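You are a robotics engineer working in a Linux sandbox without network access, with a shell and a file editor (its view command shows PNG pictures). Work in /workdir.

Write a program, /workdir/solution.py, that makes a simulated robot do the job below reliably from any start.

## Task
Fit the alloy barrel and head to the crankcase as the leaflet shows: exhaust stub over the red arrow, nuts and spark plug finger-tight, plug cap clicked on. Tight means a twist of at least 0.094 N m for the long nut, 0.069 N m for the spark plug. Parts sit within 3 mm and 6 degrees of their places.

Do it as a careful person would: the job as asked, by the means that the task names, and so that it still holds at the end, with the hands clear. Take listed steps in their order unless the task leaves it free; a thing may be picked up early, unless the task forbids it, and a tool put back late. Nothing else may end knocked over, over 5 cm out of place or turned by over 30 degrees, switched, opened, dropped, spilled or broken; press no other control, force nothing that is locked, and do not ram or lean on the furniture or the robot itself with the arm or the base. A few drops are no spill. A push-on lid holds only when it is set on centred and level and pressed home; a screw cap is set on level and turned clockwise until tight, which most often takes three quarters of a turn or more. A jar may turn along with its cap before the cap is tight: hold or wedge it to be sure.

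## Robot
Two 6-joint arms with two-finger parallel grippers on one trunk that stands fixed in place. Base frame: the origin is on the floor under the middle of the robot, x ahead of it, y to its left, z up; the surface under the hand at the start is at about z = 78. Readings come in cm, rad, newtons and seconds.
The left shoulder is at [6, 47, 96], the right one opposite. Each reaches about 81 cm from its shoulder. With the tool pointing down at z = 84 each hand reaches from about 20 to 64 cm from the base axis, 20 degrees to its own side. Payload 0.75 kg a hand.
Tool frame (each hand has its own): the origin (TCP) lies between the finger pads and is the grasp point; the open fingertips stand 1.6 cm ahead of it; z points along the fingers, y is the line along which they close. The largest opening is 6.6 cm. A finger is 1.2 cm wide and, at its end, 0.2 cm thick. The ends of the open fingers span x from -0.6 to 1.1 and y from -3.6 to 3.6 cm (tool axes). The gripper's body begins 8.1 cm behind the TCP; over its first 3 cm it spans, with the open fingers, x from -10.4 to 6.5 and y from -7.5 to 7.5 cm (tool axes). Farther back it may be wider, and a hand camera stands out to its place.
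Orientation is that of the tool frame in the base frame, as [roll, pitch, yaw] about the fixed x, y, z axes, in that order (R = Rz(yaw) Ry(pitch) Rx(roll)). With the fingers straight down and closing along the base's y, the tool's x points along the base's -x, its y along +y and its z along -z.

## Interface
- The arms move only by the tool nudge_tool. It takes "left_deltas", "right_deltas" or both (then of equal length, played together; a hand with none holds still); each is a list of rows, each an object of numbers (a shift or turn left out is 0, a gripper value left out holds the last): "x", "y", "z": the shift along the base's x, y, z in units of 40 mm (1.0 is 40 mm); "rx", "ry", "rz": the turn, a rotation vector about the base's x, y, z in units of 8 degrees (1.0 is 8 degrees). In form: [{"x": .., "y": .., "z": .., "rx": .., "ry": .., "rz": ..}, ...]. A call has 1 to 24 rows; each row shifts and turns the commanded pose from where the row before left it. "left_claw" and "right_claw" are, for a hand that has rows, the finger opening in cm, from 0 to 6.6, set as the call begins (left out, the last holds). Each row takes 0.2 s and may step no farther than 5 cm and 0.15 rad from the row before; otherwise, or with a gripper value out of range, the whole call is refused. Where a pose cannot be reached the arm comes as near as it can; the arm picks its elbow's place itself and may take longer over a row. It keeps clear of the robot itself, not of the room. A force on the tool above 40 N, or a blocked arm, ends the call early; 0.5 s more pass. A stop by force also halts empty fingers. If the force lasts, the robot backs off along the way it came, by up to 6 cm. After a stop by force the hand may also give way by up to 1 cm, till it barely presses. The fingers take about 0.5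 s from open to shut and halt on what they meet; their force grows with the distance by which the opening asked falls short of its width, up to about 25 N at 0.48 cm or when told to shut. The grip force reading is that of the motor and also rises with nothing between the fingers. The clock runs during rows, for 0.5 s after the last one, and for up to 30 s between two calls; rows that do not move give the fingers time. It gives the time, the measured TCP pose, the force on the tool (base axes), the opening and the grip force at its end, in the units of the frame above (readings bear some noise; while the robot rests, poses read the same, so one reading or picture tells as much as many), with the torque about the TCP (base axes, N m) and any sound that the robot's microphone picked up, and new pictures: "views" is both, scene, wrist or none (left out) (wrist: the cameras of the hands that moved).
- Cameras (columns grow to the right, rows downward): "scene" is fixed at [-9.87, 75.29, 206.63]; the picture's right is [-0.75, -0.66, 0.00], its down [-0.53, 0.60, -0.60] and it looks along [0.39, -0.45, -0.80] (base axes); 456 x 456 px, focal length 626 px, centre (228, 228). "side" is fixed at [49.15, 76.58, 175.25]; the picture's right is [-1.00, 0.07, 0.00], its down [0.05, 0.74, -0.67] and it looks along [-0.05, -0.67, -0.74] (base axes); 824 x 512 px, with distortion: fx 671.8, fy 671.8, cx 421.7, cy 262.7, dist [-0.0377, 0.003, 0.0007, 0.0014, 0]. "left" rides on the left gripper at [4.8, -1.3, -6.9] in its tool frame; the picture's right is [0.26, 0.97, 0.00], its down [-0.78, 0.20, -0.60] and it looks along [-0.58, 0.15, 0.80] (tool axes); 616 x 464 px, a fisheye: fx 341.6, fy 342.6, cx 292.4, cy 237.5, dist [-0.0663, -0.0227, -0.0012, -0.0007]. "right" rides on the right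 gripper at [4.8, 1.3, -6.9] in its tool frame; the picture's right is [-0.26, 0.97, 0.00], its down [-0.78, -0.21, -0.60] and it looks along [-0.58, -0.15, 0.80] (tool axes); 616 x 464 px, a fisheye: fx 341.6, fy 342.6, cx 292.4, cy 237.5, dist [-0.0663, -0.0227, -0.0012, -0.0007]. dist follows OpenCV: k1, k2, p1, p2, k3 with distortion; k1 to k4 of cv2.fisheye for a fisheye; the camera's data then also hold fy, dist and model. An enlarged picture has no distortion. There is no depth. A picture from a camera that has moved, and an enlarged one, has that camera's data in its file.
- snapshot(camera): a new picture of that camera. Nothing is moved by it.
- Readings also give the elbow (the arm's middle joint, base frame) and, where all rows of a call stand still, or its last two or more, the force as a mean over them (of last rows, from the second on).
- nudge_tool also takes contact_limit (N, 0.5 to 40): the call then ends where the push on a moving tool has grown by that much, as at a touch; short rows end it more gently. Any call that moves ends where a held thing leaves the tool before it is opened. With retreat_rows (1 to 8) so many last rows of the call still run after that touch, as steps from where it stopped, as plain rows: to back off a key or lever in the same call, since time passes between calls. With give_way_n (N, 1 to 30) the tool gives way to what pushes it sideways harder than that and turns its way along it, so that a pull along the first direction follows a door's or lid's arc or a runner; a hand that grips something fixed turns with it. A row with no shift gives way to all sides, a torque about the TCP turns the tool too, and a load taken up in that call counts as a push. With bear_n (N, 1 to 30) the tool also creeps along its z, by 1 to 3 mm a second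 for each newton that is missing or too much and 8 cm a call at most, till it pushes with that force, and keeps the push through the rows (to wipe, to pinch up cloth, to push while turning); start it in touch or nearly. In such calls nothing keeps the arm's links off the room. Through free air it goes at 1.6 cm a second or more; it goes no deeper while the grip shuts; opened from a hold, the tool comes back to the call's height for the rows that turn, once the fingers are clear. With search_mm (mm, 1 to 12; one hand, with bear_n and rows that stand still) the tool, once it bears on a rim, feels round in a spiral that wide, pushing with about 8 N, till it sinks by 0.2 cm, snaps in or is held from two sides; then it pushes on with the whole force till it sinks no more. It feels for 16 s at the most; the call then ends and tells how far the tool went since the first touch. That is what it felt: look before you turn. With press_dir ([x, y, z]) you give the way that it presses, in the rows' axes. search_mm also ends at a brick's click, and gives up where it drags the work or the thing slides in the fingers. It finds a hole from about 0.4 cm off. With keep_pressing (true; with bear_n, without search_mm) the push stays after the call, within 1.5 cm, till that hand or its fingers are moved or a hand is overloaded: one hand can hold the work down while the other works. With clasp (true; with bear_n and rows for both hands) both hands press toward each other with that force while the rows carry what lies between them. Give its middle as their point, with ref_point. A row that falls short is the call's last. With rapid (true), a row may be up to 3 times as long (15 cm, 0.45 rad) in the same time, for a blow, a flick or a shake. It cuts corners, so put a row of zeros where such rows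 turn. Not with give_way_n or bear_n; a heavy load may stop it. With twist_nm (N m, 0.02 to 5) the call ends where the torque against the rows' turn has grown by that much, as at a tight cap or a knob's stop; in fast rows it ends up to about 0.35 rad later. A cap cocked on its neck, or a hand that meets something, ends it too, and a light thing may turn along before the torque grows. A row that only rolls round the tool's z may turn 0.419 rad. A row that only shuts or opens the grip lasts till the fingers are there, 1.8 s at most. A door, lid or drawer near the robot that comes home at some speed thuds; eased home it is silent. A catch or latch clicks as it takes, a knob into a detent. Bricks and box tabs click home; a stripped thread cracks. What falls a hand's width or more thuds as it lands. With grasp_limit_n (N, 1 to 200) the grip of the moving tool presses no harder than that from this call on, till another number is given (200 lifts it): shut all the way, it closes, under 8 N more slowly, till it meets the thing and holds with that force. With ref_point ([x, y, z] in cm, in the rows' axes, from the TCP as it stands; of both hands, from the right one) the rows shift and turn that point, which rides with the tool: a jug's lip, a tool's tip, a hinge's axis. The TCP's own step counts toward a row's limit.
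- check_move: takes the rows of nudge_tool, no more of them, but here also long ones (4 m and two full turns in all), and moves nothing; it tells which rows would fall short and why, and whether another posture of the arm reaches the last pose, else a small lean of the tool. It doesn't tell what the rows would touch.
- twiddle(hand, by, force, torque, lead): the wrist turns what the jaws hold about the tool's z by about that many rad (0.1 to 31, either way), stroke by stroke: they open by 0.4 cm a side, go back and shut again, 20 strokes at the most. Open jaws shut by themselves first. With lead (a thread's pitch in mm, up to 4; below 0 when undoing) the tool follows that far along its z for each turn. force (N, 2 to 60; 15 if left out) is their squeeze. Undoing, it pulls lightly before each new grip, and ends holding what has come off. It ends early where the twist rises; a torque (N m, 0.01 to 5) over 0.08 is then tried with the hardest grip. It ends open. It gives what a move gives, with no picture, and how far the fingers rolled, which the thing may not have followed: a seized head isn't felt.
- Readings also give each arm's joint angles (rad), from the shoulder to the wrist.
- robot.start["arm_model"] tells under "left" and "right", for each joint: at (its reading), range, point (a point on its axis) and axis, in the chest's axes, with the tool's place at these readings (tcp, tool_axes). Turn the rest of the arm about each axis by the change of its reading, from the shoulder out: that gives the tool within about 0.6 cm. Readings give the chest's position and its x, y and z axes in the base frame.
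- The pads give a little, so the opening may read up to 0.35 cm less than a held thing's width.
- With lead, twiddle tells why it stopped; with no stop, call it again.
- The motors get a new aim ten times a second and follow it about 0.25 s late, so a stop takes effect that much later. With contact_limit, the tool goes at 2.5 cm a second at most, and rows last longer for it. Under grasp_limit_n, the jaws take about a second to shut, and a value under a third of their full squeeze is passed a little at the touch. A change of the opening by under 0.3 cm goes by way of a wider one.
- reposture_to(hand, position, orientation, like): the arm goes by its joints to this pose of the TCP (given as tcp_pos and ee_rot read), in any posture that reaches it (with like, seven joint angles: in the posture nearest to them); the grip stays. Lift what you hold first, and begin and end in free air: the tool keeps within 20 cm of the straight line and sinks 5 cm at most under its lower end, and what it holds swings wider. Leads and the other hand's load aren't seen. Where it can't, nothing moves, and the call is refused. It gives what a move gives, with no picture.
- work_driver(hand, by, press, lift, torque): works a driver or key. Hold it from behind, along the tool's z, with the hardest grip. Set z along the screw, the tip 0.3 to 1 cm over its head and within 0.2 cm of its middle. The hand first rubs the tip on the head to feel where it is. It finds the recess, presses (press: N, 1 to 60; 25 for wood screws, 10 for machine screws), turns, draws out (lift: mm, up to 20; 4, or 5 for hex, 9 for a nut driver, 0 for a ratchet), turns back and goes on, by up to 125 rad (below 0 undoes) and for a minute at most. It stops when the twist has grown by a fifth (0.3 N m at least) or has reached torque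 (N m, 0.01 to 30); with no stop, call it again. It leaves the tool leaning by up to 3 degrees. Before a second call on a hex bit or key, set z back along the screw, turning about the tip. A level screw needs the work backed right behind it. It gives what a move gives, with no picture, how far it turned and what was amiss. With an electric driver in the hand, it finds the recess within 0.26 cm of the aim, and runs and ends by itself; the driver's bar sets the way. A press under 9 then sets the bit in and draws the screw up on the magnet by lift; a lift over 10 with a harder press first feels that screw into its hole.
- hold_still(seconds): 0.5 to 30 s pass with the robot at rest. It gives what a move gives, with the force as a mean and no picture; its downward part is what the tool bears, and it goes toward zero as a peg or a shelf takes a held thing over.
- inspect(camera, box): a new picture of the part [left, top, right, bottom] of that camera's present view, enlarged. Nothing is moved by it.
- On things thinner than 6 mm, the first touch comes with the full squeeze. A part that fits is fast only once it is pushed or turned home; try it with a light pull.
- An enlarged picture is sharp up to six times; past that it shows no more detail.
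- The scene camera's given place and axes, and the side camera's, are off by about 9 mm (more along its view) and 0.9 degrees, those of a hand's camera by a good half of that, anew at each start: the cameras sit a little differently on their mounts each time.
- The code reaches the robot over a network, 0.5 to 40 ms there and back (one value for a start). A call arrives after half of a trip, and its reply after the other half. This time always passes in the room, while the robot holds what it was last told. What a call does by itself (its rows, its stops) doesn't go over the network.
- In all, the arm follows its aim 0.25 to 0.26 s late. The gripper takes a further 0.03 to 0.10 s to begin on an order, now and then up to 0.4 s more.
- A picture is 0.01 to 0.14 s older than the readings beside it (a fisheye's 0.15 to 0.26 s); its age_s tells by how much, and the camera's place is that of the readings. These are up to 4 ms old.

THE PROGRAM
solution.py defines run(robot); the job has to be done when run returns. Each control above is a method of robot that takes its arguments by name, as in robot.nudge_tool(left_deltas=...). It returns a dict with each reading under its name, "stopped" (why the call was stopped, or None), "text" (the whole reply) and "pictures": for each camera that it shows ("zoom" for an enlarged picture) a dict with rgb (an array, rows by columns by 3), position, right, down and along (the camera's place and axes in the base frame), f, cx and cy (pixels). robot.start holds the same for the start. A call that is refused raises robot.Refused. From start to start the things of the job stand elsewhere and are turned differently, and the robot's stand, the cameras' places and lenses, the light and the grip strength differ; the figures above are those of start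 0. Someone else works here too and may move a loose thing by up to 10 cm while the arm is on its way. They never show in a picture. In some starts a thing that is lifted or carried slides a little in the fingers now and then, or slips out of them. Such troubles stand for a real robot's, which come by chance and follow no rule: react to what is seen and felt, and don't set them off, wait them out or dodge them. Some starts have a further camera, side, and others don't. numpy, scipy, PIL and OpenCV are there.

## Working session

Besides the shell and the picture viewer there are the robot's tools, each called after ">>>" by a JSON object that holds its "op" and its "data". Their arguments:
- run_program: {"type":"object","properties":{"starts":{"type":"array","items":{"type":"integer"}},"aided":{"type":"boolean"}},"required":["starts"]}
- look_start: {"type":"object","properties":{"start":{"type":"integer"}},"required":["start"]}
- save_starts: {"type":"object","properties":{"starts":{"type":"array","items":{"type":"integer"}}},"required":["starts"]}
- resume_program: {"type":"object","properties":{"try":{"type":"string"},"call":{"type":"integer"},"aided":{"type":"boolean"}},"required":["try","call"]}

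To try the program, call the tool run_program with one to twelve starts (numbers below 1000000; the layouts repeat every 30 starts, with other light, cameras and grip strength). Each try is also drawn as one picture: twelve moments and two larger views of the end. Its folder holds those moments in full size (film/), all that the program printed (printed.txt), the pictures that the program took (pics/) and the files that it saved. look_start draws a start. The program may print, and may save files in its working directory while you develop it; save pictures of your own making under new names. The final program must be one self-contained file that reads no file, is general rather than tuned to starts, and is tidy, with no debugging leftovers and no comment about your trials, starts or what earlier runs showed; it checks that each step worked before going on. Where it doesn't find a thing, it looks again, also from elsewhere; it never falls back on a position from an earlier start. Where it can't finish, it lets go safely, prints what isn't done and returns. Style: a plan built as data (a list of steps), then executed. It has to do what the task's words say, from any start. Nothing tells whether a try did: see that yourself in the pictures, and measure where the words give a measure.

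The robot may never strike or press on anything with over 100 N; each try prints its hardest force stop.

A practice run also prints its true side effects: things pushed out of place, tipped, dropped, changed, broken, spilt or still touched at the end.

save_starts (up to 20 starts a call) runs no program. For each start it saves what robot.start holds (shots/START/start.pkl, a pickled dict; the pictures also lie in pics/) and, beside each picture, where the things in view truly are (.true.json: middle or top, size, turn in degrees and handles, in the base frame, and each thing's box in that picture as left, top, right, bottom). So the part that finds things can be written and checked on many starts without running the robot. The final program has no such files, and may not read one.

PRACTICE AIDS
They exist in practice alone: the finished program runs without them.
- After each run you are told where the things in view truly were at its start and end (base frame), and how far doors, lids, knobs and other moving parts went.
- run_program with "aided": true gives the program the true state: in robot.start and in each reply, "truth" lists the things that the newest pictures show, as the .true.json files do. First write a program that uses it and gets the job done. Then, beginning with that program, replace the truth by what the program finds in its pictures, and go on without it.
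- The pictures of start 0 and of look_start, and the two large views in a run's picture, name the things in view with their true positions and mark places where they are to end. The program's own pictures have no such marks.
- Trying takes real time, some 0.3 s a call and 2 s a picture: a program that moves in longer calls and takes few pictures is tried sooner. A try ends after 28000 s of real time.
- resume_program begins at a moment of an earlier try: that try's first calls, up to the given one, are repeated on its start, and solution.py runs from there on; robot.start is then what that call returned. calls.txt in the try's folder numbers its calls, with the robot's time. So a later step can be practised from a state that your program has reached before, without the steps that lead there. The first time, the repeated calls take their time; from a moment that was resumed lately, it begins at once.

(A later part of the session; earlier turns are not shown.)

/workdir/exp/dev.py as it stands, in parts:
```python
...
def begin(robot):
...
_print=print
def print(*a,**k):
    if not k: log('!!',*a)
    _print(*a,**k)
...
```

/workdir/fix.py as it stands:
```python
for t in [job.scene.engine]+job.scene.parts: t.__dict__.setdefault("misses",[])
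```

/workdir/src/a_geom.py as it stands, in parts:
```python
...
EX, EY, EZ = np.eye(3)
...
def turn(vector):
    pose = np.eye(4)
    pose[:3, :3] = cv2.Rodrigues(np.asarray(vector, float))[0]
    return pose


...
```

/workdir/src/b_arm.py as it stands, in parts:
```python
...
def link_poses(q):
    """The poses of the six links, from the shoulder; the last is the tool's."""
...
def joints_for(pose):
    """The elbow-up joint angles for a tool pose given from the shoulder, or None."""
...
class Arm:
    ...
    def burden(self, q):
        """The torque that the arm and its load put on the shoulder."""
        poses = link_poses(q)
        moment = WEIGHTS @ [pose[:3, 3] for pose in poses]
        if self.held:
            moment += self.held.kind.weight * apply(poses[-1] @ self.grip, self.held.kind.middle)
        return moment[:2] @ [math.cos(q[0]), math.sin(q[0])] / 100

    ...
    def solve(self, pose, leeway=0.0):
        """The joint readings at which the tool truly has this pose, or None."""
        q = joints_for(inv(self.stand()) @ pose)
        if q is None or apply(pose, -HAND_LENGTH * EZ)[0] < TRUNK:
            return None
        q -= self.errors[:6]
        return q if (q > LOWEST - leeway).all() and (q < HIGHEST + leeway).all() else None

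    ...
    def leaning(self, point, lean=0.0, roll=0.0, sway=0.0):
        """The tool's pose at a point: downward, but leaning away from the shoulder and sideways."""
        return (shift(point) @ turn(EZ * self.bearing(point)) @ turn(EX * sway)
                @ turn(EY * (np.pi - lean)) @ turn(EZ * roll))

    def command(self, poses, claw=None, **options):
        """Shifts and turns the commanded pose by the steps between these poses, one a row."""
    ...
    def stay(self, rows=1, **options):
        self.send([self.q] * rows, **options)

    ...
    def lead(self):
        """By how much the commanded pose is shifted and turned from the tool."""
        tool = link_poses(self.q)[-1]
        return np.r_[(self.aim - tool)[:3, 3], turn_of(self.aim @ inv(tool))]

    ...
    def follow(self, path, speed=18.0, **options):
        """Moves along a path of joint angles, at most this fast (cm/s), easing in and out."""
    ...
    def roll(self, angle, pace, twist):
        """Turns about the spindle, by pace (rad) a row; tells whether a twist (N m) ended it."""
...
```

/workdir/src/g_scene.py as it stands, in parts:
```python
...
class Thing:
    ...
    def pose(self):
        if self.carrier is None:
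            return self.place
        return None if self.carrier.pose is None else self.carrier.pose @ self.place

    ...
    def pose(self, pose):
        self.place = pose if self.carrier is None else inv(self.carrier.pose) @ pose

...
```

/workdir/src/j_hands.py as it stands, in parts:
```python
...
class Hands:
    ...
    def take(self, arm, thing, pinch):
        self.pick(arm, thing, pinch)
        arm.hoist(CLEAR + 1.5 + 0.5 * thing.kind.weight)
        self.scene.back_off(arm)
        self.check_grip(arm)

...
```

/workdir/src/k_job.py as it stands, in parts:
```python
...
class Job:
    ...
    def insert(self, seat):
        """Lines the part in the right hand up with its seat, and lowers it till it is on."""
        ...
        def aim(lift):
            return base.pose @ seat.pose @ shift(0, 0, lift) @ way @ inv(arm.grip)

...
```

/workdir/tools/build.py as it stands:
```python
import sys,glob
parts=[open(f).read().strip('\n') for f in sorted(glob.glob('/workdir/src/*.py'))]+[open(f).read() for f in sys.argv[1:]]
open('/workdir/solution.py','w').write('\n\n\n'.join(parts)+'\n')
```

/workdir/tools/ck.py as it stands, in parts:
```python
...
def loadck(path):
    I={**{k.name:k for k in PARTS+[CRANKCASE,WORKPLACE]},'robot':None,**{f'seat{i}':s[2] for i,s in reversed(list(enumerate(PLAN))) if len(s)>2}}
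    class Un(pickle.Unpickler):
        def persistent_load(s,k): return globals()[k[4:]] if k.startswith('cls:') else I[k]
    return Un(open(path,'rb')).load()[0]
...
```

```bash
cd /workdir && cat src/c_fit.py src/f_calibrate.py && cat exp/dev.py exp/r1.py && cat tools/step.sh tools/rolls.sh tools/seg.sh
```

```text
# ---------------------------------------------------------------- fitting shapes to pictures

class View:
    """An undistorted picture, its camera's pose, and the things that may hide others in it."""

    def __init__(self, picture, pose, screens=()):
        self.rgb = picture["rgb"]
        self.f = picture["f"]
        self.centre = np.array([picture["cx"], picture["cy"]]) - 0.5
        self.size = np.array(self.rgb.shape[1::-1])
        self.pose = pose
        self.screens = list(screens)
        self.tones = cv2.GaussianBlur(100 * np.log(self.rgb.astype(np.float32) + 40), (0, 0), 0.9)
        self._slopes = {}

    def project(self, points):
        local = apply(inv(self.pose), points)
        return local[..., :2] / np.maximum(local[..., 2:], 0.1) * self.f + self.centre

    def rays(self, pixels):
        return unit(at_height((np.atleast_2d(pixels) - self.centre) / self.f, 1)) @ self.pose[:3, :3].T

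    def on_level(self, pixels, z):
        """Where the rays through these pixels meet the level z."""
        rays, eye = self.rays(pixels), self.pose[:3, 3]
        return eye + rays * (z - eye[2]) / np.minimum(rays[:, 2:], -0.02)

    def shows(self, points, screens=()):
        pixels = self.project(points)
        shown = ((pixels > 3) & (pixels < self.size - 4)).all(axis=1)
        for shape, pose in self.screens + list(screens):
            if shown.any():
                back = inv(pose)
                shown[shown] = ~shape.hides(apply(back, points[shown]),
                                            apply(back, self.pose[:3, 3]), grow=0.06)
        return shown

    def outline(self, shape, pose, screens=()):
        """The shape's visible edge points (own frame), their pixels and the edges' normals."""
        points, tangents = shape.outline(apply(inv(pose), self.pose[:3, 3]))
        shown = self.shows(apply(pose, points), screens)
        points, tangents = points[shown], tangents[shown]
        pixels = self.project(apply(pose, points))
        along = unit(self.project(apply(pose, points + 0.01 * tangents)) - pixels)
        return points, pixels, along[:, ::-1] * [-1, 1]

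    def sample(self, image, pixels):
        return cv2.remap(image, pixels.astype(np.float32), None, cv2.INTER_LINEAR,
                         borderMode=cv2.BORDER_REPLICATE)

    def edges_near(self, pixels, normals, reach):
        """Offsets along the normals, and strengths (0 to 1), of the picture's edges nearby."""
        steps = np.arange(-reach - 2, reach + 3)
        comb = pixels[:, None] + steps[:, None] * normals[:, None]
        side = normals[:, None, ::-1] * [-1.5, 1.5]
        tones = sum(self.sample(self.tones, comb + k * side) for k in (-1, 0, 1)) / 3
        slope = norm(tones[:, 2:] - tones[:, :-2], axis=2) / 2
        before, here, after = slope[:, :-2], slope[:, 1:-1], slope[:, 2:]
        peak = (here > before) & (here >= after) & (here > 1.2)
        offsets = steps[2:-2] + 0.5 * (after - before) / np.maximum(2 * here - before - after, 1e-6)
        return np.where(peak, offsets, 0), peak * here ** 2 / (here ** 2 + 25)

    def slopes(self, scale):
        """For eight directions, how clear an edge across that direction each pixel shows."""
        if scale not in self._slopes:
            small = cv2.resize(self.tones, None, fx=1 / scale, fy=1 / scale,
                               interpolation=cv2.INTER_AREA)
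            gx, gy = (cv2.Sobel(small, -1, *d) / 8 for d in ((1, 0), (0, 1)))
            xx, xy, yy = (gx * gx).sum(axis=2), (gx * gy).sum(axis=2), (gy * gy).sum(axis=2)
            power = xx + yy + 1e-6
            angles = np.arange(8, dtype=np.float32)[:, None, None] * np.float32(np.pi / 4)
            agree = (np.cos(angles) * (xx - yy) + np.sin(angles) * 2 * xy) / power
            self._slopes[scale] = (np.maximum(agree, 0) ** 2 - 0.2) * power / (power + 20) / 0.8
        return self._slopes[scale]

    def best_shift(self, pixels, normals, reach, scale):
        """The shift, within reach pixels, that lays an outline best on edges, and its score."""
        slopes, r = self.slopes(scale), int(np.ceil(reach / scale))
        slopes = np.pad(slopes, ((0, 0), (r, r + 1), (r, r + 1)))
        cells = np.round((pixels + 0.5) / scale - 0.5).astype(int)
        bins = np.round(np.arctan2(normals[:, 1], normals[:, 0]) * 8 / np.pi).astype(int) % 8
        total = np.zeros((2 * r + 1, 2 * r + 1), np.float32)
        for (x, y), k in zip(cells, bins):
            total += slopes[k, y:y + 2 * r + 1, x:x + 2 * r + 1]
        _, score, _, where = cv2.minMaxLoc(total)
        return (np.array(where) - r) * scale, score / max(len(cells), 1)


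class Fit:
    """A fitted pose, its information matrix (own frame), and how many edge points agree."""

    def __init__(self, pose, information=None, share=0.0, count=0):
        self.pose, self.information, self.share, self.count = pose, information, share, count


def doubt(pose, place, tilt, yaw=None, height=None, about=(0, 0, 0)):
    """Information matrix (own frame) of a pose known this well (cm, degrees) at one of its points."""
    spread = np.r_[place, place, place if height is None else height,
                   np.array([tilt, tilt, tilt if yaw is None else yaw]) * DEG]
    to_base = np.kron(np.eye(2), pose[:3, :3])
    to_base[:3, 3:] = pose[:3, :3] @ np.cross(np.eye(3), about).T
    return to_base.T @ np.diag(spread ** -2.0) @ to_base


def slide_onto(view, shape, pose, reach, grain=0.15, level=False, screens=()):
    """Moves a pose across the view, by up to reach cm, to where its outline meets most edges."""
    points, pixels, normals = view.outline(shape, pose, screens)
    if len(points) < 12:
        return pose, 0.0
    middle = apply(pose, points.mean(axis=0))
    per_cm = view.f / max(apply(inv(view.pose), middle)[2], 1)
    step, score = view.best_shift(pixels, normals, min(reach * per_cm, 300),
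                                  int(np.clip(round(grain * per_cm), 1, 12)))
    if level:
        moved = view.on_level(view.project(middle) + step, middle[2])[0] - middle
    else:
        moved = view.pose[:3, :2] @ step / per_cm
    return shift(moved) @ pose, score


def edge_rates(view, pose, points, normals):
    """How far (pixels) each edge point moves along its normal with each of the pose's freedoms."""
    relative = inv(view.pose) @ pose
    local = apply(relative, points)
    depth = local[:, 2:]
    rate = np.c_[normals, -(normals * local[:, :2] / depth).sum(axis=1)] * view.f / depth
    rate = rate @ relative[:3, :3]
    return np.c_[rate, np.cross(points, rate)]


def fit_shape(views, shape, pose, prior, reach=0.3, screens=(), mean=None):
    """Refines a pose, at most reach cm off, till the shape's outline lies on the pictures' edges."""
    mean = pose if mean is None else mean
    fit = Fit(pose)
    for width in (reach, reach / 2, reach / 4, reach / 8, 0):
        rates, offsets, strengths, sigmas = [], [], [], []
        for view in views:
            points, pixels, normals = view.outline(shape, pose, screens)
            if len(points) < 8:
                continue
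            rate = edge_rates(view, pose, points, normals)
            sigma = np.clip(max(width / 2, 0.015) * np.median(norm(rate[:, :3], axis=1)), 0.8, 20)
            offset, strength = view.edges_near(pixels, normals, int(2.5 * sigma + 2))
            best = np.argsort(-strength, axis=1)[:, :5]
            rates.append(rate)
            offsets.append(np.take_along_axis(offset, best, axis=1))
            strengths.append(np.take_along_axis(strength, best, axis=1))
            sigmas.append(np.full((len(points), 1), sigma))
        if not rates:
            return Fit(pose)
        rate, offset, strength, sigma = map(np.concatenate, (rates, offsets, strengths, sigmas))
        step, drift = np.zeros(6), six_of(inv(mean) @ pose)
        for _ in range(6):
            near = np.exp(-0.5 * ((offset - (rate @ step)[:, None]) / sigma) ** 2)
            match = strength * near
            match /= match.sum(axis=1, keepdims=True) + 0.1
            information = rate.T @ (rate * match.sum(axis=1, keepdims=True) / sigma ** 2)
            pull = rate.T @ (match * offset / sigma ** 2).sum(axis=1)
            step = np.linalg.solve(information + prior, pull - prior @ drift)
        pose = pose @ pose_of(step)
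        agree = ((near > 0.3) & (strength > 0.12)).any(axis=1)
        fit = Fit(pose, information, agree.mean(), agree.sum())
    return fit
# ---------------------------------------------------------------- the errors of the arms' readings

def spread_of(fit):
    """The information of a fit, cut down to what pictures and readings are good for."""
    spread = 9 * np.linalg.inv(fit.information + np.eye(6)) + np.diag([0.03] * 3 + [0.002] * 3) ** 2
    return np.linalg.inv(spread)


def carried_by(pose):
    """How a pose changes, in its own frame, when the frame that it is given in shifts and turns."""
    rates = np.kron(np.eye(2), pose[:3, :3].T)
    rates[:3, 3:] = pose[:3, :3].T @ np.cross(np.eye(3), pose[:3, 3]).T
    return rates


class Calibration:
    """Finds the arms' errors from how their cameras see the fingers and things that stand still."""

    def __init__(self, arms):
        self.arms = arms
        self.places = []        # the poses of the things sighted
        self.marks = {}         # thing -> the number of its place, as long as it stays there
        self.levels = {}        # number of a place -> the height at which it probably lies level
        self.sightings = []

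    def has_seen(self, arm, thing):
        return any(seer is arm and mark == self.marks.get(thing, -1) for seer, _, mark, *_ in self.sightings)

    def note(self, arm, view, fit, thing=None):
        """Notes a sighting of a thing or, without one, of the arm's own fingers."""
        if thing is not None and thing not in self.marks:
            self.marks[thing] = len(self.places)
            self.levels[len(self.places)] = BOARD_TOP + RISER_HEIGHT * (thing.kind.height < 1)
            self.places.append(fit.pose)
        self.sightings.append((arm, arm.q, self.marks.get(thing), inv(view.pose) @ fit.pose, spread_of(fit)))

    def terms(self, size):
        """For each thing known: how it changes with the unknowns, how far off it is, its weight."""
        columns = 15 * len(self.arms) + 6 * np.arange(len(self.places))
        for arm, q, mark, seen, weight in self.sightings:
            rates, first, pose = np.zeros((6, size)), 15 * self.arms.index(arm), arm.eye() @ seen
            rates[:, first + 9:first + 15] = carried_by(pose)
            if mark is not None:
                place = arm.tool(q) @ pose
                rates[:, first:first + 9] = (np.kron(np.eye(2), place[:3, :3].T)
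                                             @ np.c_[arm.rates(pose[:3, 3], q), np.eye(6, 3)])
                rates[:, columns[mark]:columns[mark] + 6] = -np.eye(6)
                pose = inv(self.places[mark]) @ place
            yield rates, six_of(pose), weight
        for mark, level in self.levels.items():
            rates, pose = np.zeros((3, size)), self.places[mark]
            rates[:, columns[mark] + 2:columns[mark] + 5] = np.eye(3)
            yield (rates, np.array([pose[2, 3] - level, pose[2, 1], -pose[2, 0]]),
                   np.diag([0.03 ** -2, 0.002 ** -2, 0.002 ** -2]))

    def solve(self):
        known = 15 * len(self.arms)
        size = known + 6 * len(self.places)
        usual = np.r_[np.array([1, 1, 1, 3, 3, 3]) * DEG, [0.6] * 6, [0.6 * DEG] * 3]
        stiffness = np.r_[np.tile(usual ** -2, len(self.arms)), np.full(size - known, 1e-4)]
        for tolerance in (1e5, 1e4, 1e3, 200, 50, 20, 20, 20):
            information = np.diag(stiffness)
            pull = stiffness * np.concatenate([arm.errors for arm in self.arms] + [np.zeros(size - known)])
            for rates, miss, weight in self.terms(size):
                weighted = rates.T @ weight / (1 + miss @ weight @ miss / tolerance)
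                information += weighted @ rates
                pull += weighted @ miss
            step = -np.linalg.solve(information, pull)
            for arm, change in zip(self.arms, step[:known].reshape(-1, 15)):
                arm.errors = arm.errors + change
            self.places = [pose @ pose_of(change)
                           for pose, change in zip(self.places, step[known:].reshape(-1, 6))]
        for thing, mark in self.marks.items():
            thing.pose = self.places[mark]
import pickle,os,time,glob,traceback
np.set_printoptions(suppress=True,linewidth=200,precision=2)
class Proxy:
    def __init__(s,r): s.r=r;s.n=0;s.start=r.start;s.Refused=r.Refused;s.truth=r.start.get('truth',[]);s.t=r.start['t']
    def __getattr__(s,k):
        def f(**a):
            if time.time()-T0>LIMIT+300: raise RuntimeError('time')
            s.n+=1;o=getattr(s.r,k)(**a);s.t=o.get('t',s.t)
            if o.get('truth') and k=='inspect': s.truth=o['truth']
            tx=[l for l in o['text'].split('\n') if l and not l.startswith(('left_','right_','t:','chest','truth'))] if k not in('inspect','snapshot') else []
            if (o.get('stopped') and 'torque grew' not in o['stopped']) or k not in('nudge_tool','inspect','snapshot') or any('joints allow' not in l and 'stopped' not in l for l in tx): log(' ',k,{x:y for x,y in a.items() if 'deltas' not in x},'|'.join(l for l in tx if 'joints allow' not in l)[:600])
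            return o
        return f
LOGF=open('log.txt','w')
def log(*a): print(f'[{P.n} {P.t:.0f}s]',*a,file=LOGF,flush=True)
def pp(kind,T): return f'{apply(T,kind.middle)} y{yaw_of(T)/DEG:.1f} t{tilt_of(T)/DEG:.1f}'
def tru(kind,T):
    c=[t for t in P.truth if t['name']==kind.name]
    if not c: return ''
    t=min(c,key=lambda t:norm(t['centre']-apply(T,kind.middle)));return f"| true {t['centre']} y{t.get('yaw')} t{t.get('tilt')} z{t.get('foot_top_z')}"
def keep(view,items,tag,**more):
    img=view.rgb.copy()
    for sh,po in items:
        for p in view.outline(sh,po)[1]: cv2.circle(img,tuple(np.round(p*16).astype(int)),16,(255,0,255),-1,cv2.LINE_AA,4)
    cv2.putText(img,f'{P.n} {tag}',(5,22),0,.7,(255,255,0),2);cv2.imwrite(f'o_{P.n:04d}.jpg',img[...,::-1])
    pickle.dump((dict(n=P.n,jpg=cv2.imencode('.jpg',view.rgb,[cv2.IMWRITE_JPEG_QUALITY,97,cv2.IMWRITE_JPEG_SAMPLING_FACTOR,cv2.IMWRITE_JPEG_SAMPLING_FACTOR_444])[1],f=view.f,cx=view.centre[0]+.5,cy=view.centre[1]+.5,pose=view.pose,tag=tag,fit=[po for _,po in items],truth=P.truth,**more)),VIEWS);VIEWS.flush()
VIEWS=open('views.pkl','wb');LAST={}
def patch(cls,name):
    old=getattr(cls,name)
    def deco(f): setattr(cls,name,lambda *a,**k:f(old,*a,**k))
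    return deco
_refit=refit
def refit(*a,**k):
    LAST['kind']=a[1];LAST['screens']=a[5];LAST['fit']=_refit(*a,**k);return LAST['fit']
@patch(Sight,'refit')
def _(old,s,arm,thing,poses,*a,**k):
    v,f=old(s,arm,thing,poses,*a,**k)
    if v is None: log('   refit',thing.kind.name,'out of view');return v,f
    g=LAST['fit'];held=arm.held is thing;K=thing.kind;R=arm.tool()[:3,:3] if held else np.eye(3)
    keep(v,[(LAST['kind'].shape,g.pose)],f'{K.name} {merit(g):.2f}',kind=K.name,tool=arm.tool(),w=arm.opening,held=held,start=poses[0])
    log('   grip' if held else '   refit',arm.side[0],K.name,f'm{merit(g):.2f} n{g.count}','' if f else 'BAD','d',(apply(g.pose,K.middle)-apply(poses[0],K.middle))@R,(turn_of(g.pose@inv(poses[0]))@R/DEG).round(1),pp(K,g.pose),tru(K,g.pose),f'w{arm.opening}' if held else '')
    return v,f
@patch(Sight,'convinces')
def _(old,s,arm,v,K,g):
    r=old(s,arm,v,K,g);keep(v,[(K.shape,g.pose)],f'? {K.name} {merit(g):.2f} {r}',kind=K.name,tool=arm.tool(),w=arm.opening,wood=s.woods[arm]);log('   examine',arm.side[0],K.name,f'm{merit(g):.2f} n{g.count}',r,pp(K,g.pose),tru(K,g.pose));return r
@patch(Sight,'identify')
def _(old,s,arm,v,missing,*a):
    keep(v,[],'sweep',tool=arm.tool(),w=arm.opening,wood=s.woods[arm],board=s.scene.board.pose);log('  sweep',arm.side[0],v.on_level(v.size/2,79.2)[0],[t.kind.name for t in missing]);return old(s,arm,v,missing,*a)
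@patch(Hands,'approach')
def _(old,s,arm,thing,pinch):
    ck();log(' PICK',arm.side,thing.kind.name,pp(thing.kind,thing.pose),f'lean {180-tilt_of(thing.pose@pinch.pose)/DEG:.0f} use {pinch.use} cost {pinch.cost:.1f}');return old(s,arm,thing,pinch)
@patch(Hands,'release')
def _(old,s,arm,*a):
    log(' RELEASE',arm.held.kind.name,pp(arm.held.kind,arm.tool()@arm.grip),'w',arm.opening,'F',arm.force);return old(s,arm,*a)
@patch(Arm,'settle')
def _(old,s,pose,within=.06,point=(0,0,0),*a,**k):
    n=P.n;r=old(s,pose,within,point,*a,**k);log('   settle',r,P.n-n,apply(s.tool(),point)-apply(pose,point),(turn_of(s.tool()@inv(pose))/DEG).round(1));return r
@patch(Arm,'sink')
def _(old,s,*a,**k):
    T=s.tool();r=old(s,*a,**k);log('   sink left',round(r,2),'moved',(s.tool()-T)[:3,3],(turn_of(s.tool()@inv(T))/DEG).round(1),'F',s.force);return r
@patch(Job,'insert')
def _(old,s,seat,*a):
    ck();log(' INSERT',seat.kind.name);return old(s,seat,*a)
@patch(Sight,'sight_fingers')
def _(old,s,arm):
    r=old(s,arm);log('   fingers',arm.side,r,arm.errors[9:12],arm.errors[12:]/DEG);return r
@patch(Arm,'roll')
def _(old,s,by,*a,**k):
    q=s.q[5];r=old(s,by,*a,**k)
    if by>0 or s.reply['stopped']: log(f'   roll {q:.2f}>{s.q[5]:.2f}','STOP' if s.reply['stopped'] else '','lag',round(turn_of(inv(link_poses(s.q)[-1])@s.aim)[2]*1000),'Mz',s.reply['right_wrist_torque'][2],'w',s.opening,'tip',round(apply(inv(LAST['job'].scene.engine.pose)@s.tool(),EZ*TIP)[2],2))
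    return r
def _ids(): return {**{k.name:k for k in PARTS+[CRANKCASE,WORKPLACE]},'robot':P,**{f'seat{i}':s[2] for i,s in reversed(list(enumerate(PLAN))) if len(s)>2}}
def ck():
    I={id(v):k for k,v in _ids().items()}
    class Pk(pickle.Pickler):
        def persistent_id(s,o): return I.get(id(o)) or ('cls:'+o.__name__ if isinstance(o,type) and globals().get(o.__name__) is o else None)
    with open(f'ck_{P.n:04d}.pkl','wb') as f: Pk(f).dump((LAST['job'],LAST['step'],P.n))
def begin(robot):
    global P
    P=Proxy(robot)
    if robot.start['t']>0:
        I=_ids()
        class Un(pickle.Unpickler):
            def persistent_load(s,k): return globals()[k[4:]] if k.startswith('cls:') else I[k]
        job,step,P.n=Un(open(open('/workdir/resume.txt').read().strip(),'rb')).load()
        if os.path.exists('/workdir/fix.py'): exec(open('/workdir/fix.py').read(),globals(),dict(job=job))
        for a in job.scene.arms:
            q=a.q
            if 'left_tcp_pos' in robot.start: a.take(robot.start);log('resumed',a.side,(a.q-q)*1000)
    else: job,step=Job(P),0
    for a in job.scene.arms: a.lens={**a.lens,'rgb':a.lens['rgb'][:,:,:0]}
    LAST.update(job=job,step=step);return job,step
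def end(): log('cpu',round(time.process_time()))
_print=print
def print(*a,**k):
    if not k: log('!!',*a)
    _print(*a,**k)
@patch(Job,'recover')
def _(old,s):
    ck();log(' RECOVER');return old(s)
def steps(job,first,last,recover=False):
    for i in range(first,last):
        LAST['step']=i;ck();log('STEP',i,PLAN[i][0],'cpu',round(time.process_time()))
        if recover and i==first: job.attempt('recover',Job.recover)
        if not job.attempt(*PLAN[i]): _print('FAILED',i,PLAN[i][0]);return False
        if i==0: log([(a.errors[:6]/DEG).round(1) for a in job.scene.arms],pp(WORKPLACE,job.scene.board.pose))
        if time.time()-T0>LIMIT: _print('TIME',i);return False
    LAST['step']=last;ck();_print('DONE');return True
T0=time.time();LIMIT=6000
ATTEMPTS=5
def run(robot):
    job,step=begin(robot)
    try: steps(job,step,len(PLAN))
    except Exception: log(traceback.format_exc());_print(traceback.format_exc()[-600:])
    end()
# step.sh run k [k2]
a=$(grep -m1 "STEP $2 " /workdir/runs/$1/log.txt | sed -E 's/^\[([0-9]+).*/\1/'); b=$(grep -m1 "STEP $((${3:-$2}+1)) " /workdir/runs/$1/log.txt | sed -E 's/^\[([0-9]+).*/\1/')
bash /workdir/tools/seg.sh $1 $a ${b:-99999}
grep -E 'STEP|roll|!!' /workdir/runs/$1/log.txt | sed -E 's/^\[[0-9]+ [0-9]+s\] +//; s/roll //; s/ lag /L/; s/Mz /M/; s/w /w/; s/tip /t/; s/!! Setback.*/!!/; s/ cpu.*//' | tr '\n' '|' | sed 's/STEP/\nSTEP/g' | grep "${2:-tighten}"
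# seg.sh run from to
awk -F'[][ ]' -v a=$2 -v b=$3 '$2>=a && $2<=b' /workdir/runs/$1/log.txt | grep -v "stops so far: [0-9]*, the hardest at [0-9]* N$" | sed -E 's/(copper head|base) gasket/\1/; s/ +/ /g; s/\[ /[/g; s/ \]/]/g; s/ z\[[0-9., ]*\]//' | cut -c1-${W:-170}
```

```bash
cd /workdir && W=170 bash tools/seg.sh 041_start418 689 800
```

```text
[689 995s] refit r long nut m0.82 n130 d [-0.17 0.01 -0.04] [0.6 -0.4 -11.3] [44.45 -29.44 99.64] y-67.4 t0.6 | true [44.9, -29.2, 99.8] y142.0 t0 
[689 995s] STEP 9 run a long nut down cpu 71
[689 995s] PICK right long nut [58.07 -45.25 80.7] y75.3 t0.0 lean 0 use 2 cost 0.0
[694 1003s] refit r long nut m0.87 n152 d [0.08 -0.03 -0.25] [-0.1 -0.2 0.] [58.15 -45.27 80.45] y75.3 t0.2 | true [58.7, -44.9, 80.7] y165.0 t0 
[696 1005s] settle True 1 [0.02 -0.01 0.19] [-0.1 -0.3 0.1]
[701 1010s] sink left -0.5 moved [-0.26 -0.05 -2.49] [-0. 0.7 -0.] F [-8.7 -0.5 0.3]
[702 1011s] settle True 1 [-0. -0.05 -0.16] [-0.1 0.1 0.1]
[706 1015s] grip r long nut m0.85 n106 d [0.03 -0.02 0.18] [0.8 -0.3 -0.1] [58.29 -45.3 84.31] y75.4 t0.8 | true [58.9, -44.9, 84.5] y166.0 t0 w1.19
[706 1015s] INSERT long nut
[709 1021s] grip r long nut m0.92 n116 d [-0.01 0.01 -0.02] [-0. -0.1 0.1] [49.89 -26.16 104.22] y93.7 t0.7 | true [50.3, -25.9, 104.4] y-176.0 t0 w1.19
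[710 1021s] refit r crankcase m0.84 n670 d [-0.15 0.07 -0.05] [0.1 -0. 1.] [48.32 -30.15 89.08] y-55.1 t0.2 | true [48.8, -29.9, 89.2] y-55.0 t0 
[711 1021s] refit r crankcase m0.79 n275 d [0.01 0.01 0.04] [0. -0. 0.] [48.33 -30.14 89.12] y-55.1 t0.2 | true [48.8, -29.9, 89.2] y-55.0 t0 
[716 1027s] settle True 4 [-0. 0.01 -0.07] [-0.1 -0. -0.2]
[719 1029s] sink left 0.01 moved [0.01 -0.01 -0.92] [0.1 -0.3 -0.] F [6.4 2.5 5.7]
[719 1029s] sink left 0.01 moved [0. 0. 0.] [0. 0. 0.] F [6.4 2.5 5.7]
[722 1032s] settle True 1 [0.01 0. -0.] [0.2 -0.3 -0.]
[726 1037s] settle True 3 [-0.07 0.03 0.03] [0.2 0.2 -0.1]
[728 1042s] roll -2.60>2.62 lag 15 Mz -0.01 w 1.21 tip 22.43
[731 1045s] settle True 2 [0.01 0.16 -0.21] [-0.3 0.7 0.1]
[736 1052s] settle False 4 [0.09 0.03 0.14] [-0.1 -0.4 0.2]
[738 1057s] roll -2.62>2.62 lag 11 Mz 0.02 w 1.2 tip 22.18
[741 1060s] settle True 2 [-0.1 0.02 -0.17] [-0.4 0.6 0.]
[745 1067s] settle True 3 [0.06 0.07 0.04] [0.1 -0.5 0.1]
[747 1072s] roll -2.61>2.62 lag 12 Mz -0.01 w 1.23 tip 22.13
[750 1075s] settle True 2 [0.07 0.1 -0.27] [-0.3 0.4 0.1]
[755 1082s] settle False 4 [-0.19 0.4 0.15] [0.2 -0. 0.3]
[756 1083s] !! Setback in 'run a long nut down': the long nut is not on its thread
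[756 1083s] RECOVER
[763 1093s] refit r crankcase m0.81 n573 d [-0.04 -0.05 0.12] [0.1 -0.3 -0.] [48.29 -30.2 89.24] y-55.1 t0.2 | true [48.8, -29.9, 89.2] y-55.0 t0 
[764 1093s] refit r long nut m0.47 n65 BAD d [-0.23 -0.07 0.22] [17.6 2.7 -5.6] [48.75 -26.37 99.92] y-59.7 t17.8 | true [49.0, -27.3, 100.3] y-21.0 t72 
[767 1100s] refit r long nut m0.38 n72 BAD d [0.11 -0.14 0.15] [-11.4 -11.8 3.] [49.09 -26.44 99.85] y-52.5 t16.5 | true [49.0, -27.3, 100.3] y-21.0 t72 
[770 1102s] refit r long nut m0.34 n65 BAD d [-0.99 0.55 1.81] [-0.1 -4.6 22.6] [47.99 -25.74 101.51] y-32.6 t4.5 | true [49.0, -27.3, 100.3] y-21.0 t72 
[773 1107s] sweep r [45.03 -18.58 79.2] ['long nut']
[776 1112s] sweep r [52.75 -41.99 79.2] ['long nut']
[779 1115s] sweep r [38.09 -36.08 79.2] ['long nut']
[780 1115s] examine r long nut m0.44 n75 False [40.63 -2.26 79.85] y89.3 t89.5 | true [33.4, 10.9, 79.5] y144.0 t0
[783 1119s] sweep r [45.93 0.92 79.2] ['long nut']
[784 1119s] examine r long nut m0.16 n35 False [44.84 12.28 79.85] y-32.0 t90.3 | true [33.4, 10.9, 79.5] y144.0 t0
[785 1119s] examine r long nut m0.45 n73 False [40.57 4.11 79.89] y-90.4 t89.8 | true [33.4, 10.9, 79.5] y144.0 t0
[788 1124s] sweep r [53.5 -33.22 79.2] ['long nut']
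[791 1127s] sweep r [50.8 -67.64 79.2] ['long nut']
[794 1131s] sweep r [50.29 -30.79 79.2] ['long nut']
[795 1131s] examine r long nut m-0.30 n0 False [61.9 -30.8 80.7] y0.0 t0.0 | true [52.7, -30.6, 99.8] y-143.0 t0
[799 1136s] sweep l [49.21 21.62 79.2] ['long nut']
[800 1136s] examine l long nut m0.37 n54 False [52.98 11.56 79.85] y-59.6 t89.5 | true [33.4, 10.9, 79.5] y144.0 t0
```

```bash
cd /workdir && cat tools/ck.py && export OMP_NUM_THREADS=1 OPENBLAS_NUM_THREADS=1 && cat > exp/q20.py <<'E'
import sys,glob;sys.path.insert(0,'tools')
from ck import *
for run in sys.argv[1:]:
    print(run)
    for f in sorted(glob.glob(f'runs/{run}/ck_*.pkl')):
        job,step,n=loadck(f)[:3] if isinstance(loadck(f),tuple) else (loadck(f),0,0)
        a=job.right;l=a.lead()
        print(f[-8:-4],step,l[:3].round(1),(l[3:]*1000).round(0),end=' | ')
    print()
E
python3 exp/q20.py 041_start418 | cut -c1-2500
```

```text
exec(open('/workdir/tools/env.py').read())
def loadck(path):
    I={**{k.name:k for k in PARTS+[CRANKCASE,WORKPLACE]},'robot':None,**{f'seat{i}':s[2] for i,s in reversed(list(enumerate(PLAN))) if len(s)>2}}
    class Un(pickle.Unpickler):
        def persistent_load(s,k): return globals()[k[4:]] if k.startswith('cls:') else I[k]
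    return Un(open(path,'rb')).load()[0]
def records(p):
    f=open(p,'rb')
    while f.peek(1): yield pickle.load(f)
def views(run,**want):
    out=[]
    for z in records(run+'/views.pkl'):
        if all(z.get(k)==v for k,v in want.items()):
            v=View(dict(rgb=cv2.imdecode(z['jpg'],1),f=z['f'],cx=z['cx'],cy=z['cy']),z['pose'],[(fingers(z['w']),z['tool'])] if 'tool' in z else []);v.z=z;out.append(v)
    return out
041_start418
0000 0 [0. 0. 0.] [0. 0. 0.] | 0105 0 [-0.2 -0.1 -0.1] [ 2. -7. -0.] | 0139 0 [-0.3 -0.  -0.1] [ 1. -9.  7.] | 0170 0 [ 0.4 -0.2  1. ] [-10. -22.  -4.] | 0194 0 [ 0.6 -0.1  1.2] [ -8. -26.  -2.] | 0218 0 [0.6 0.1 0.8] [ -3. -19.  -5.] | 0245 0 [0.6 0.1 2. ] [  8. -36.   2.] | 0277 0 [-0.1  0.1  1.5] [ -2. -36.   1.] | 0328 0 [-0.5 -0.  -0.1] [  1. -41.   4.] | 0341 0 [0.2 0.6 1.9] [ 28. -36.  -1.] | 0360 0 [0.  0.1 1.1] [  4. -30.  -3.] | 0380 0 [ 0.1 -0.1  1.4] [-16. -32.  -2.] | 0408 0 [-0.2  0.3  1.2] [ 10. -27.   7.] | 0411 0 [0. 0. 0.] [0. 0. 0.] | 0417 0 [-0.3 -0.3  0.3] [ 15. -28.   2.] | 0433 0 [0.3 0.2 0.1] [ 9. -6.  0.] | 0434 0 [0. 0. 0.] [0. 0. 0.] | 0435 0 [0. 0. 0.] [0. 0. 0.] | 0440 0 [-0.4 -0.4 -0.7] [-19.   6. -23.] | 0457 0 [-0.2 -0.2 -0.9] [-45. -33.  10.] | 0471 0 [ 0.5 -0.5  0.6] [-57. -36. -11.] | 0495 0 [-0.3 -0.2 -0.2] [-32. -58.  -9.] | 0515 0 [ 0.4 -0.1 -0.3] [37.  7. -3.] | 0597 0 [-0.2 -0.  -0.8] [49. 14. -3.] | 0618 0 [0.1 0.4 0.5] [-15. -45. -10.] | 0689 0 [-0.3  0.1 -0.6] [52. 11.  2.] | 0706 0 [0.3 0.1 1. ] [-44. -57. -17.] | 0756 0 [ 0.1 -1.3 -1.9] [ 39. -12. -33.] | 0824 0 [-0.1  0.1 -0.9] [ -2. -56. -20.] | 0837 0 [-0.1  0.6  0.8] [ 86. -30.  29.] | 0877 0 [-0.5  0.1 -0.9] [ 17. -62. -12.] | 0880 0 [-0.2  0.1 -0.7] [ 54. -34. -34.] | 0886 0 [-0.  -0.1 -1.1] [-36. -39. -33.] | 0890 0 [-0.4  0.2 -0.7] [ 66.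 -20. -20.] | 0896 0 [-0.5 -0.2 -1.2] [-40. -42. -34.] | 
```

```bash
cd /workdir && cat > exp/t20.py <<'E'
from scipy.spatial.transform import Rotation as Rot
def run(robot):
    job,step=begin(robot);a=job.right
    def show(tag):
        qa=joints_for(a.aim);_print(tag,'q',a.q.round(2),'lead',((qa-a.q)*1000).round(0),'slack',(a.slack*1000).round(0),'burden',round(a.burden(a.q),1))
    def test(tag):
        q=a.q;a.roll(1.57-a.q[5],0.36,2);q1=a.q;a.roll(-3.14,0.36,2);q2=a.q;a.roll(1.57,0.36,2)
        _print('  ',tag,'wobble',((q2-q1)*1000)[:5].round(0));show('   after')
    def repo(pose):
        r=P.reposture_to(hand='right',position=(pose[:3,3]+a.shoulder).tolist(),orientation=Rot.from_matrix(pose[:3,:3]).as_euler('xyz').tolist(),like=list(a.reply['right_joint angles']))
        q=a.q;t=a.reply['t'];a.take(r);_print('repo moved',((a.q-q)*1000).round(0),'dt',r['t']-t,[l for l in r['text'].split('\n') if not l.startswith(('left_','right_','chest'))]);a.aim=pose
    a.follow([a.solve(a.leaning([45,-28,112]))]);a.stay(2);show('go');test('base')
    repo(a.aim);show('repo');a.stay(2);show('stay');test('repo same')
    try: a.follow([a.solve(a.leaning([40,-38,118],0.3,1))],contact_limit=0.5)
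    except Setback as e: _print(e)
    show('stop');a.stay(2);show('stay');test('after stop')
    repo(link_poses(a.q)[-1]);show('repo');a.stay(2);show('stay');test('repo measured')
    _print('tq',a.roll(2,0.36,0.02));show('torque');test('after torque')
    a.command([a.aim@turn(EX*k*0.03) for k in range(3)]);a.aim=a.aim@turn(EX*-0.06);show('spoilt');test('spoilt')
    repo(link_poses(a.q+[0,-0.02,-0.01,0,0,0])[-1]);show('repo');a.stay(2);show('stay');test('repo lead')
    for p in [(45,-28,106),(55,-30,112),(35,-40,108),(45,-28,112),(45,-28,106),(30,-34,113)]:
        a.follow([a.solve(a.leaning(p,0.2))]);show(str(p))
E
python3 tools/build.py exp/dev.py exp/t20.py
```

```text
(no output)
```

>>> {"op": "run_program", "data": {"starts": [418], "aided": true}}

```text
start 418: the program crashed; ended at 4 s after 3 calls; force stops 0; side effects: none; picture: runs/042_start418/film.png
truly, at the start (base frame, cm): crankcase middle [54.0, -16.0, 89.2], turned -90.0 degrees; base gasket middle [41.2, 1.5, 80.1], turned -84.0 degrees; alloy barrel middle [57.8, -36.3, 83.2], turned -78.0 degrees; copper head gasket middle [55.0, 1.0, 80.0], turned -98.0 degrees; cylinder head middle [41.6, -43.3, 80.7], turned 86.0 degrees; long nut middle [33.4, 10.9, 79.5], turned 144.0 degrees; long nut middle [38.0, -11.3, 80.7], turned -128.0 degrees; long nut middle [41.7, -24.1, 80.7], turned 134.0 degrees; long nut middle [63.9, -23.2, 79.5], turned 102.0 degrees; spark plug middle [56.2, 16.0, 81.2], turned 163.0 degrees; plug cap middle [49.4, 20.3, 80.5], turned 16.0 degrees; engine parts board middle [49.0, -16.0, 79.3], turned -90.0 degrees
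truly, at the end (base frame, cm): crankcase middle [54.0, -16.0, 89.2], turned -90.0 degrees; base gasket middle [41.2, 1.5, 80.1], turned -84.0 degrees; alloy barrel middle [57.8, -36.3, 83.2], turned -78.0 degrees; copper head gasket middle [55.0, 1.0, 80.0], turned -98.0 degrees; cylinder head middle [41.6, -43.3, 80.7], turned 86.0 degrees; long nut middle [33.4, 10.9, 79.5], turned 144.0 degrees; long nut middle [38.0, -11.3, 80.7], turned -128.0 degrees; long nut middle [41.7, -24.1, 80.7], turned 134.0 degrees; long nut middle [63.9, -23.2, 79.5], turned 102.0 degrees; spark plug middle [56.2, 16.0, 81.2], turned 163.0 degrees; plug cap middle [49.4, 20.3, 80.5], turned 16.0 degrees; engine parts board middle [49.0, -16.0, 79.3], turned -90.0 degrees
go q [0.45 0.32 0.95 0.   1.88 0.  ] lead [ 5.  1. -5. -3.  5. -4.] slack [ 1.  9. -4.  1.  1. -1.] burden 8.9
Traceback (most recent call last):
  File "solution.py", line 2610, in run
    a.follow([a.solve(a.leaning([45,-28,112]))]);a.stay(2);show('go');test('base')
                                                                      ~~~~^^^^^^^^
  File "solution.py", line 2605, in test
    q=a.q;a.roll(1.57-a.q[5],0.36,2);q1=a.q;a.roll(-3.14,0.36,2);q2=a.q;a.roll(1.57,0.36,2)
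          ~~~~~~^^^^^^^^^^^^^^^^^^^^
  File "solution.py", line 2516, in <lambda>
    def deco(f): setattr(cls,name,lambda *a,**k:f(old,*a,**k))
                                                ~^^^^^^^^^^^^
  File "solution.py", line 2556, in _
    if by>0 or s.reply['stopped']: log(f'   roll {q:.2f}>{s.q[5]:.2f}','STOP' if s.reply['stopped'] else '','lag',round(turn_of(inv(link_poses(s.q)[-1])@s.aim)[2]*1000),'Mz',s.reply['right_wrist_torque'][2],'w',s.opening,'tip',round(apply(inv(LAST['job'].scene.engine.pose)@s.tool(),EZ*TIP)[2],2))
                                                                                                                                                                                                                                               ~~~^^^^^^^^^^^^^^^^^^^^^^^^^^^^^^^
  File "solution.py", line 51, in inv
    out[:3, :3] = pose[:3, :3].T
                  ~~~~^^^^^^^^
TypeError: 'NoneType' object is not subscriptable
```

```bash
cd /workdir && sed -i 's/job,step=begin(robot);a=job.right/job,step=begin(robot);a=job.right;job.scene.engine.pose=np.eye(4)/' exp/t20.py && python3 tools/build.py exp/dev.py exp/t20.py
```

```text
(no output)
```

>>> {"op": "run_program", "data": {"starts": [418], "aided": true}}

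```text
start 418: the program ran to its end; ended at 61 s after 39 calls; force stops 0; side effects: none; picture: runs/043_start418/film.png
truly, at the start (base frame, cm): crankcase middle [54.0, -16.0, 89.2], turned -90.0 degrees; base gasket middle [41.2, 1.5, 80.1], turned -84.0 degrees; alloy barrel middle [57.8, -36.3, 83.2], turned -78.0 degrees; copper head gasket middle [55.0, 1.0, 80.0], turned -98.0 degrees; cylinder head middle [41.6, -43.3, 80.7], turned 86.0 degrees; long nut middle [33.4, 10.9, 79.5], turned 144.0 degrees; long nut middle [38.0, -11.3, 80.7], turned -128.0 degrees; long nut middle [41.7, -24.1, 80.7], turned 134.0 degrees; long nut middle [63.9, -23.2, 79.5], turned 102.0 degrees; spark plug middle [56.2, 16.0, 81.2], turned 163.0 degrees; plug cap middle [49.4, 20.3, 80.5], turned 16.0 degrees; engine parts board middle [49.0, -16.0, 79.3], turned -90.0 degrees
truly, at the end (base frame, cm): crankcase middle [54.0, -16.0, 89.2], turned -90.0 degrees; base gasket middle [41.2, 1.5, 80.1], turned -84.0 degrees; alloy barrel middle [57.8, -36.3, 83.2], turned -78.0 degrees; copper head gasket middle [55.0, 1.0, 80.0], turned -98.0 degrees; cylinder head middle [41.6, -43.3, 80.7], turned 86.0 degrees; long nut middle [33.4, 10.9, 79.5], turned 144.0 degrees; long nut middle [38.0, -11.3, 80.7], turned -128.0 degrees; long nut middle [41.7, -24.1, 80.7], turned 134.0 degrees; long nut middle [63.9, -23.2, 79.5], turned 102.0 degrees; spark plug middle [56.2, 16.0, 81.2], turned 163.0 degrees; plug cap middle [49.4, 20.3, 80.5], turned 16.0 degrees; engine parts board middle [49.0, -16.0, 79.3], turned -90.0 degrees
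er stop wobble [-17.  -1.  11.  81. -10.]
   after q [ 0.45  0.35  0.95  0.01  1.88 -0.01] lead [  3. -14.   4.  -5.   0.   8.] slack [0. 0. 0. 0. 0. 0.] burden 9.1
repo moved [-0.  5.  1. -2. -0.  2.] dt 0.7999999999999972 ['t: 23.4']
repo q [ 0.45  0.36  0.95  0.01  1.88 -0.01] lead [ 0. -5. -1.  2.  0. -2.] slack [0. 0. 0. 0. 0. 0.] burden 9.2
stay q [ 0.45  0.36  0.95  0.01  1.88 -0.01] lead [ 0. -5. -2.  2.  0. -2.] slack [0. 0. 0. 0. 0. 0.] burden 9.2
   repo measured wobble [ 1.  1.  3. 24. -0.]
   after q [ 0.45  0.36  0.95  0.01  1.89 -0.  ] lead [ -0. -11.  -8.   2.  -4.   3.] slack [0. 0. 0. 0. 0. 0.] burden 9.2
tq False
torque q [ 0.45  0.37  0.95 -0.01  1.91  1.98] lead [  0. -13.  -3.  -2.  -6.   9.] slack [0. 0. 0. 0. 0. 0.] burden 9.2
   after torque wobble [  1.   1.   2.  24. -11.]
   after q [0.45 0.37 0.95 0.01 1.89 0.01] lead [ -0. -14.  -5.  -3.  -7.   6.] slack [0. 0. 0. 0. 0. 0.] burden 9.2
spoilt q [ 0.47  0.37  0.95 -0.05  1.89  0.02] lead [-25. -15.  -4.  57.  -8.  -4.] slack [0. 0. 0. 0. 0. 0.] burden 9.2
   spoilt wobble [   2.  -83.  151.   27. -169.]
   after q [ 0.47  0.36  0.96 -0.06  1.88 -0.  ] lead [-23.  -5. -17.  63.   5.  -2.] slack [0. 0. 0. 0. 0. 0.] burden 9.2
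repo moved [ 0.  0. -5. -0.  6. -1.] dt 0.7999999999999972 ['t: 43.5']
repo q [ 0.47  0.36  0.96 -0.06  1.88 -0.  ] lead [ -0. -20.  -5.   0.  -6.   1.] slack [0. 0. 0. 0. 0. 0.] burden 9.2
stay q [ 0.47  0.36  0.96 -0.06  1.88 -0.  ] lead [ -0. -20.  -5.   0.  -5.   0.] slack [0. 0. 0. 0. 0. 0.] burden 9.2
   repo lead wobble [ 0. -0. -0. 25. -3.]
   after q [ 0.47  0.36  0.96 -0.05  1.88 -0.  ] lead [ -0. -20.  -5.  -2.  -2.   3.] slack [0. 0. 0. 0. 0. 0.] burden 9.2
(45, -28, 106) q [ 0.46  0.12  1.44 -0.01  1.39  0.  ] lead [ -5. -30.   4.   6.  -9.   3.] slack [-1. -8.  4.  1. -1.  1.] burden 7.7
(55, -30, 112) q [0.33 0.56 0.56 0.01 1.82 0.  ] lead [ -1.  -9. -17.  -1.  -0.   1.] slack [-1. 11. -4.  1.  1. -1.] burden 10.5
(35, -40, 108) q [ 0.24 -0.34  1.84 -0.    1.43 -0.  ] lead [ -1. -18.   4.  -1.  -9.   3.] slack [-1. -5.  4. -1. -1. -1.] burden 3.9
(45, -28, 112) q [ 0.45  0.14  1.22 -0.    1.58  0.01] lead [  3.  -1. -20.   1.   5.  -2.] slack [ 1.  8. -4.  1.  1.  1.] burden 7.8
(45, -28, 106) q [ 0.45  0.12  1.43  0.    1.39 -0.  ] lead [  4. -30.   3.  -1.  -7.  -4.] slack [ 1. -8.  4.  1. -1. -1.] burden 7.8
(30, -34, 113) q [ 0.5  -0.39  1.72 -0.    1.6   0.  ] lead [  3. -20.   8.   0.  -2.  -5.] slack [ 1. -5.  4. -1.  1. -1.] burden 3.4
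```

```bash
cd /workdir && head -12 runs/043_start418/printed.txt | cut -c1-220
```

```text
go q [0.45 0.32 0.95 0.   1.88 0.  ] lead [ 5.  1. -5. -3.  5. -6.] slack [ 1.  9. -4.  1.  1. -1.] burden 8.9
   base wobble [-5.  7. -6. 58.  6.]
   after q [ 0.45  0.34  0.93  0.01  1.89 -0.01] lead [  3. -19.  12.  -6.  -6.   7.] slack [ 1.  9. -4.  1.  1. -1.] burden 9.0
repo moved [ 1.  1. 14. -4. -5.  5.] dt 0.7000000000000011 ['t: 8.8']
repo q [ 0.45  0.34  0.95  0.    1.88 -0.01] lead [  3. -20.  -1.  -2.  -0.   2.] slack [ 1.  9. -4.  1.  1. -1.] burden 9.0
stay q [ 0.45  0.34  0.95  0.    1.88 -0.01] lead [  3. -20.  -2.  -2.  -0.   2.] slack [ 1.  9. -4.  1.  1. -1.] burden 9.0
   repo same wobble [ 0. -1.  1. 25. -2.]
   after q [0.45 0.34 0.95 0.   1.88 0.  ] lead [  2. -19.  -6.  -1.  -1.   1.] slack [ 1.  9. -4.  1.  1. -1.] burden 9.0
the right arm was stopped in row 1 (right hand): the force on the tool changed by as much as was asked; the commanded pose now lies on the row's line, as far along as the tool got
stop q [0.45 0.34 0.95 0.   1.88 0.  ] lead [-0.  0. -0. -0.  0. -0.] slack [0. 0. 0. 0. 0. 0.] burden 9.0
stay q [0.45 0.34 0.95 0.   1.88 0.  ] lead [-0. -0.  1. -0.  1. -0.] slack [0. 0. 0. 0. 0. 0.] burden 9.0
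   after stop wobble [-17.  -1.  11.  81. -10.]
```

```bash
cd /workdir && ls runs/041_start400 | grep -v -E '^(o_|ck_)' ; grep -rhoE "stopped in row[^|]*" runs/0[23]*/log.txt runs/0[0-3]*/printed.txt runs/041*/log.txt | sed -E 's/[0-9.]+/N/g' | sort | uniq -c | sort -rn | head -12 | cut -c1-330; grep -m3 -i torque runs/041_start400/calls.txt | cut -c1-300
```

```text
calls.txt
film
film.png
log.txt
pics
printed.txt
solution.py
views.pkl
    130 stopped in row N (right hand): the force on the tool passed its limit at N N (the readings are from after the stop); the commanded pose is now the measured one
     84 stopped in row N (right hand): the held thing left the tool; the commanded pose is now the measured one
     34 stopped in row N (right hand): the torque grew by the amount asked; the commanded pose is now the measured one
      5 stopped in row N (right hand): the held thing left t
      3 stopped in row N (right hand): the arm was blocked (hand on something outside); the commanded pose is now the measured one
      3 stopped in row N (left hand): the force on the tool passed its limit at N N (the readings are from after the stop); the commanded pose is now the measured one
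      2 stopped in row N (right hand): the arm was blocked; the commanded pose is now the measured one
      1 stopped in row N [-N  N -N] [ N  N -N ] [N, N, N]
      1 stopped in row N [-N  N     N] [-N  N -N] [N, N, -N]
      1 stopped in row N [-N    -N  N] [ N -N -N] [N, N, N]
      1 stopped in row N (right hand): the force on the tool passed its limit at N N (the readings are from after the stop); the commanded pose is now the measured one 
      1 stopped in row N  [-N -N     N] [-N -N -N ] [N, N, -N]
```

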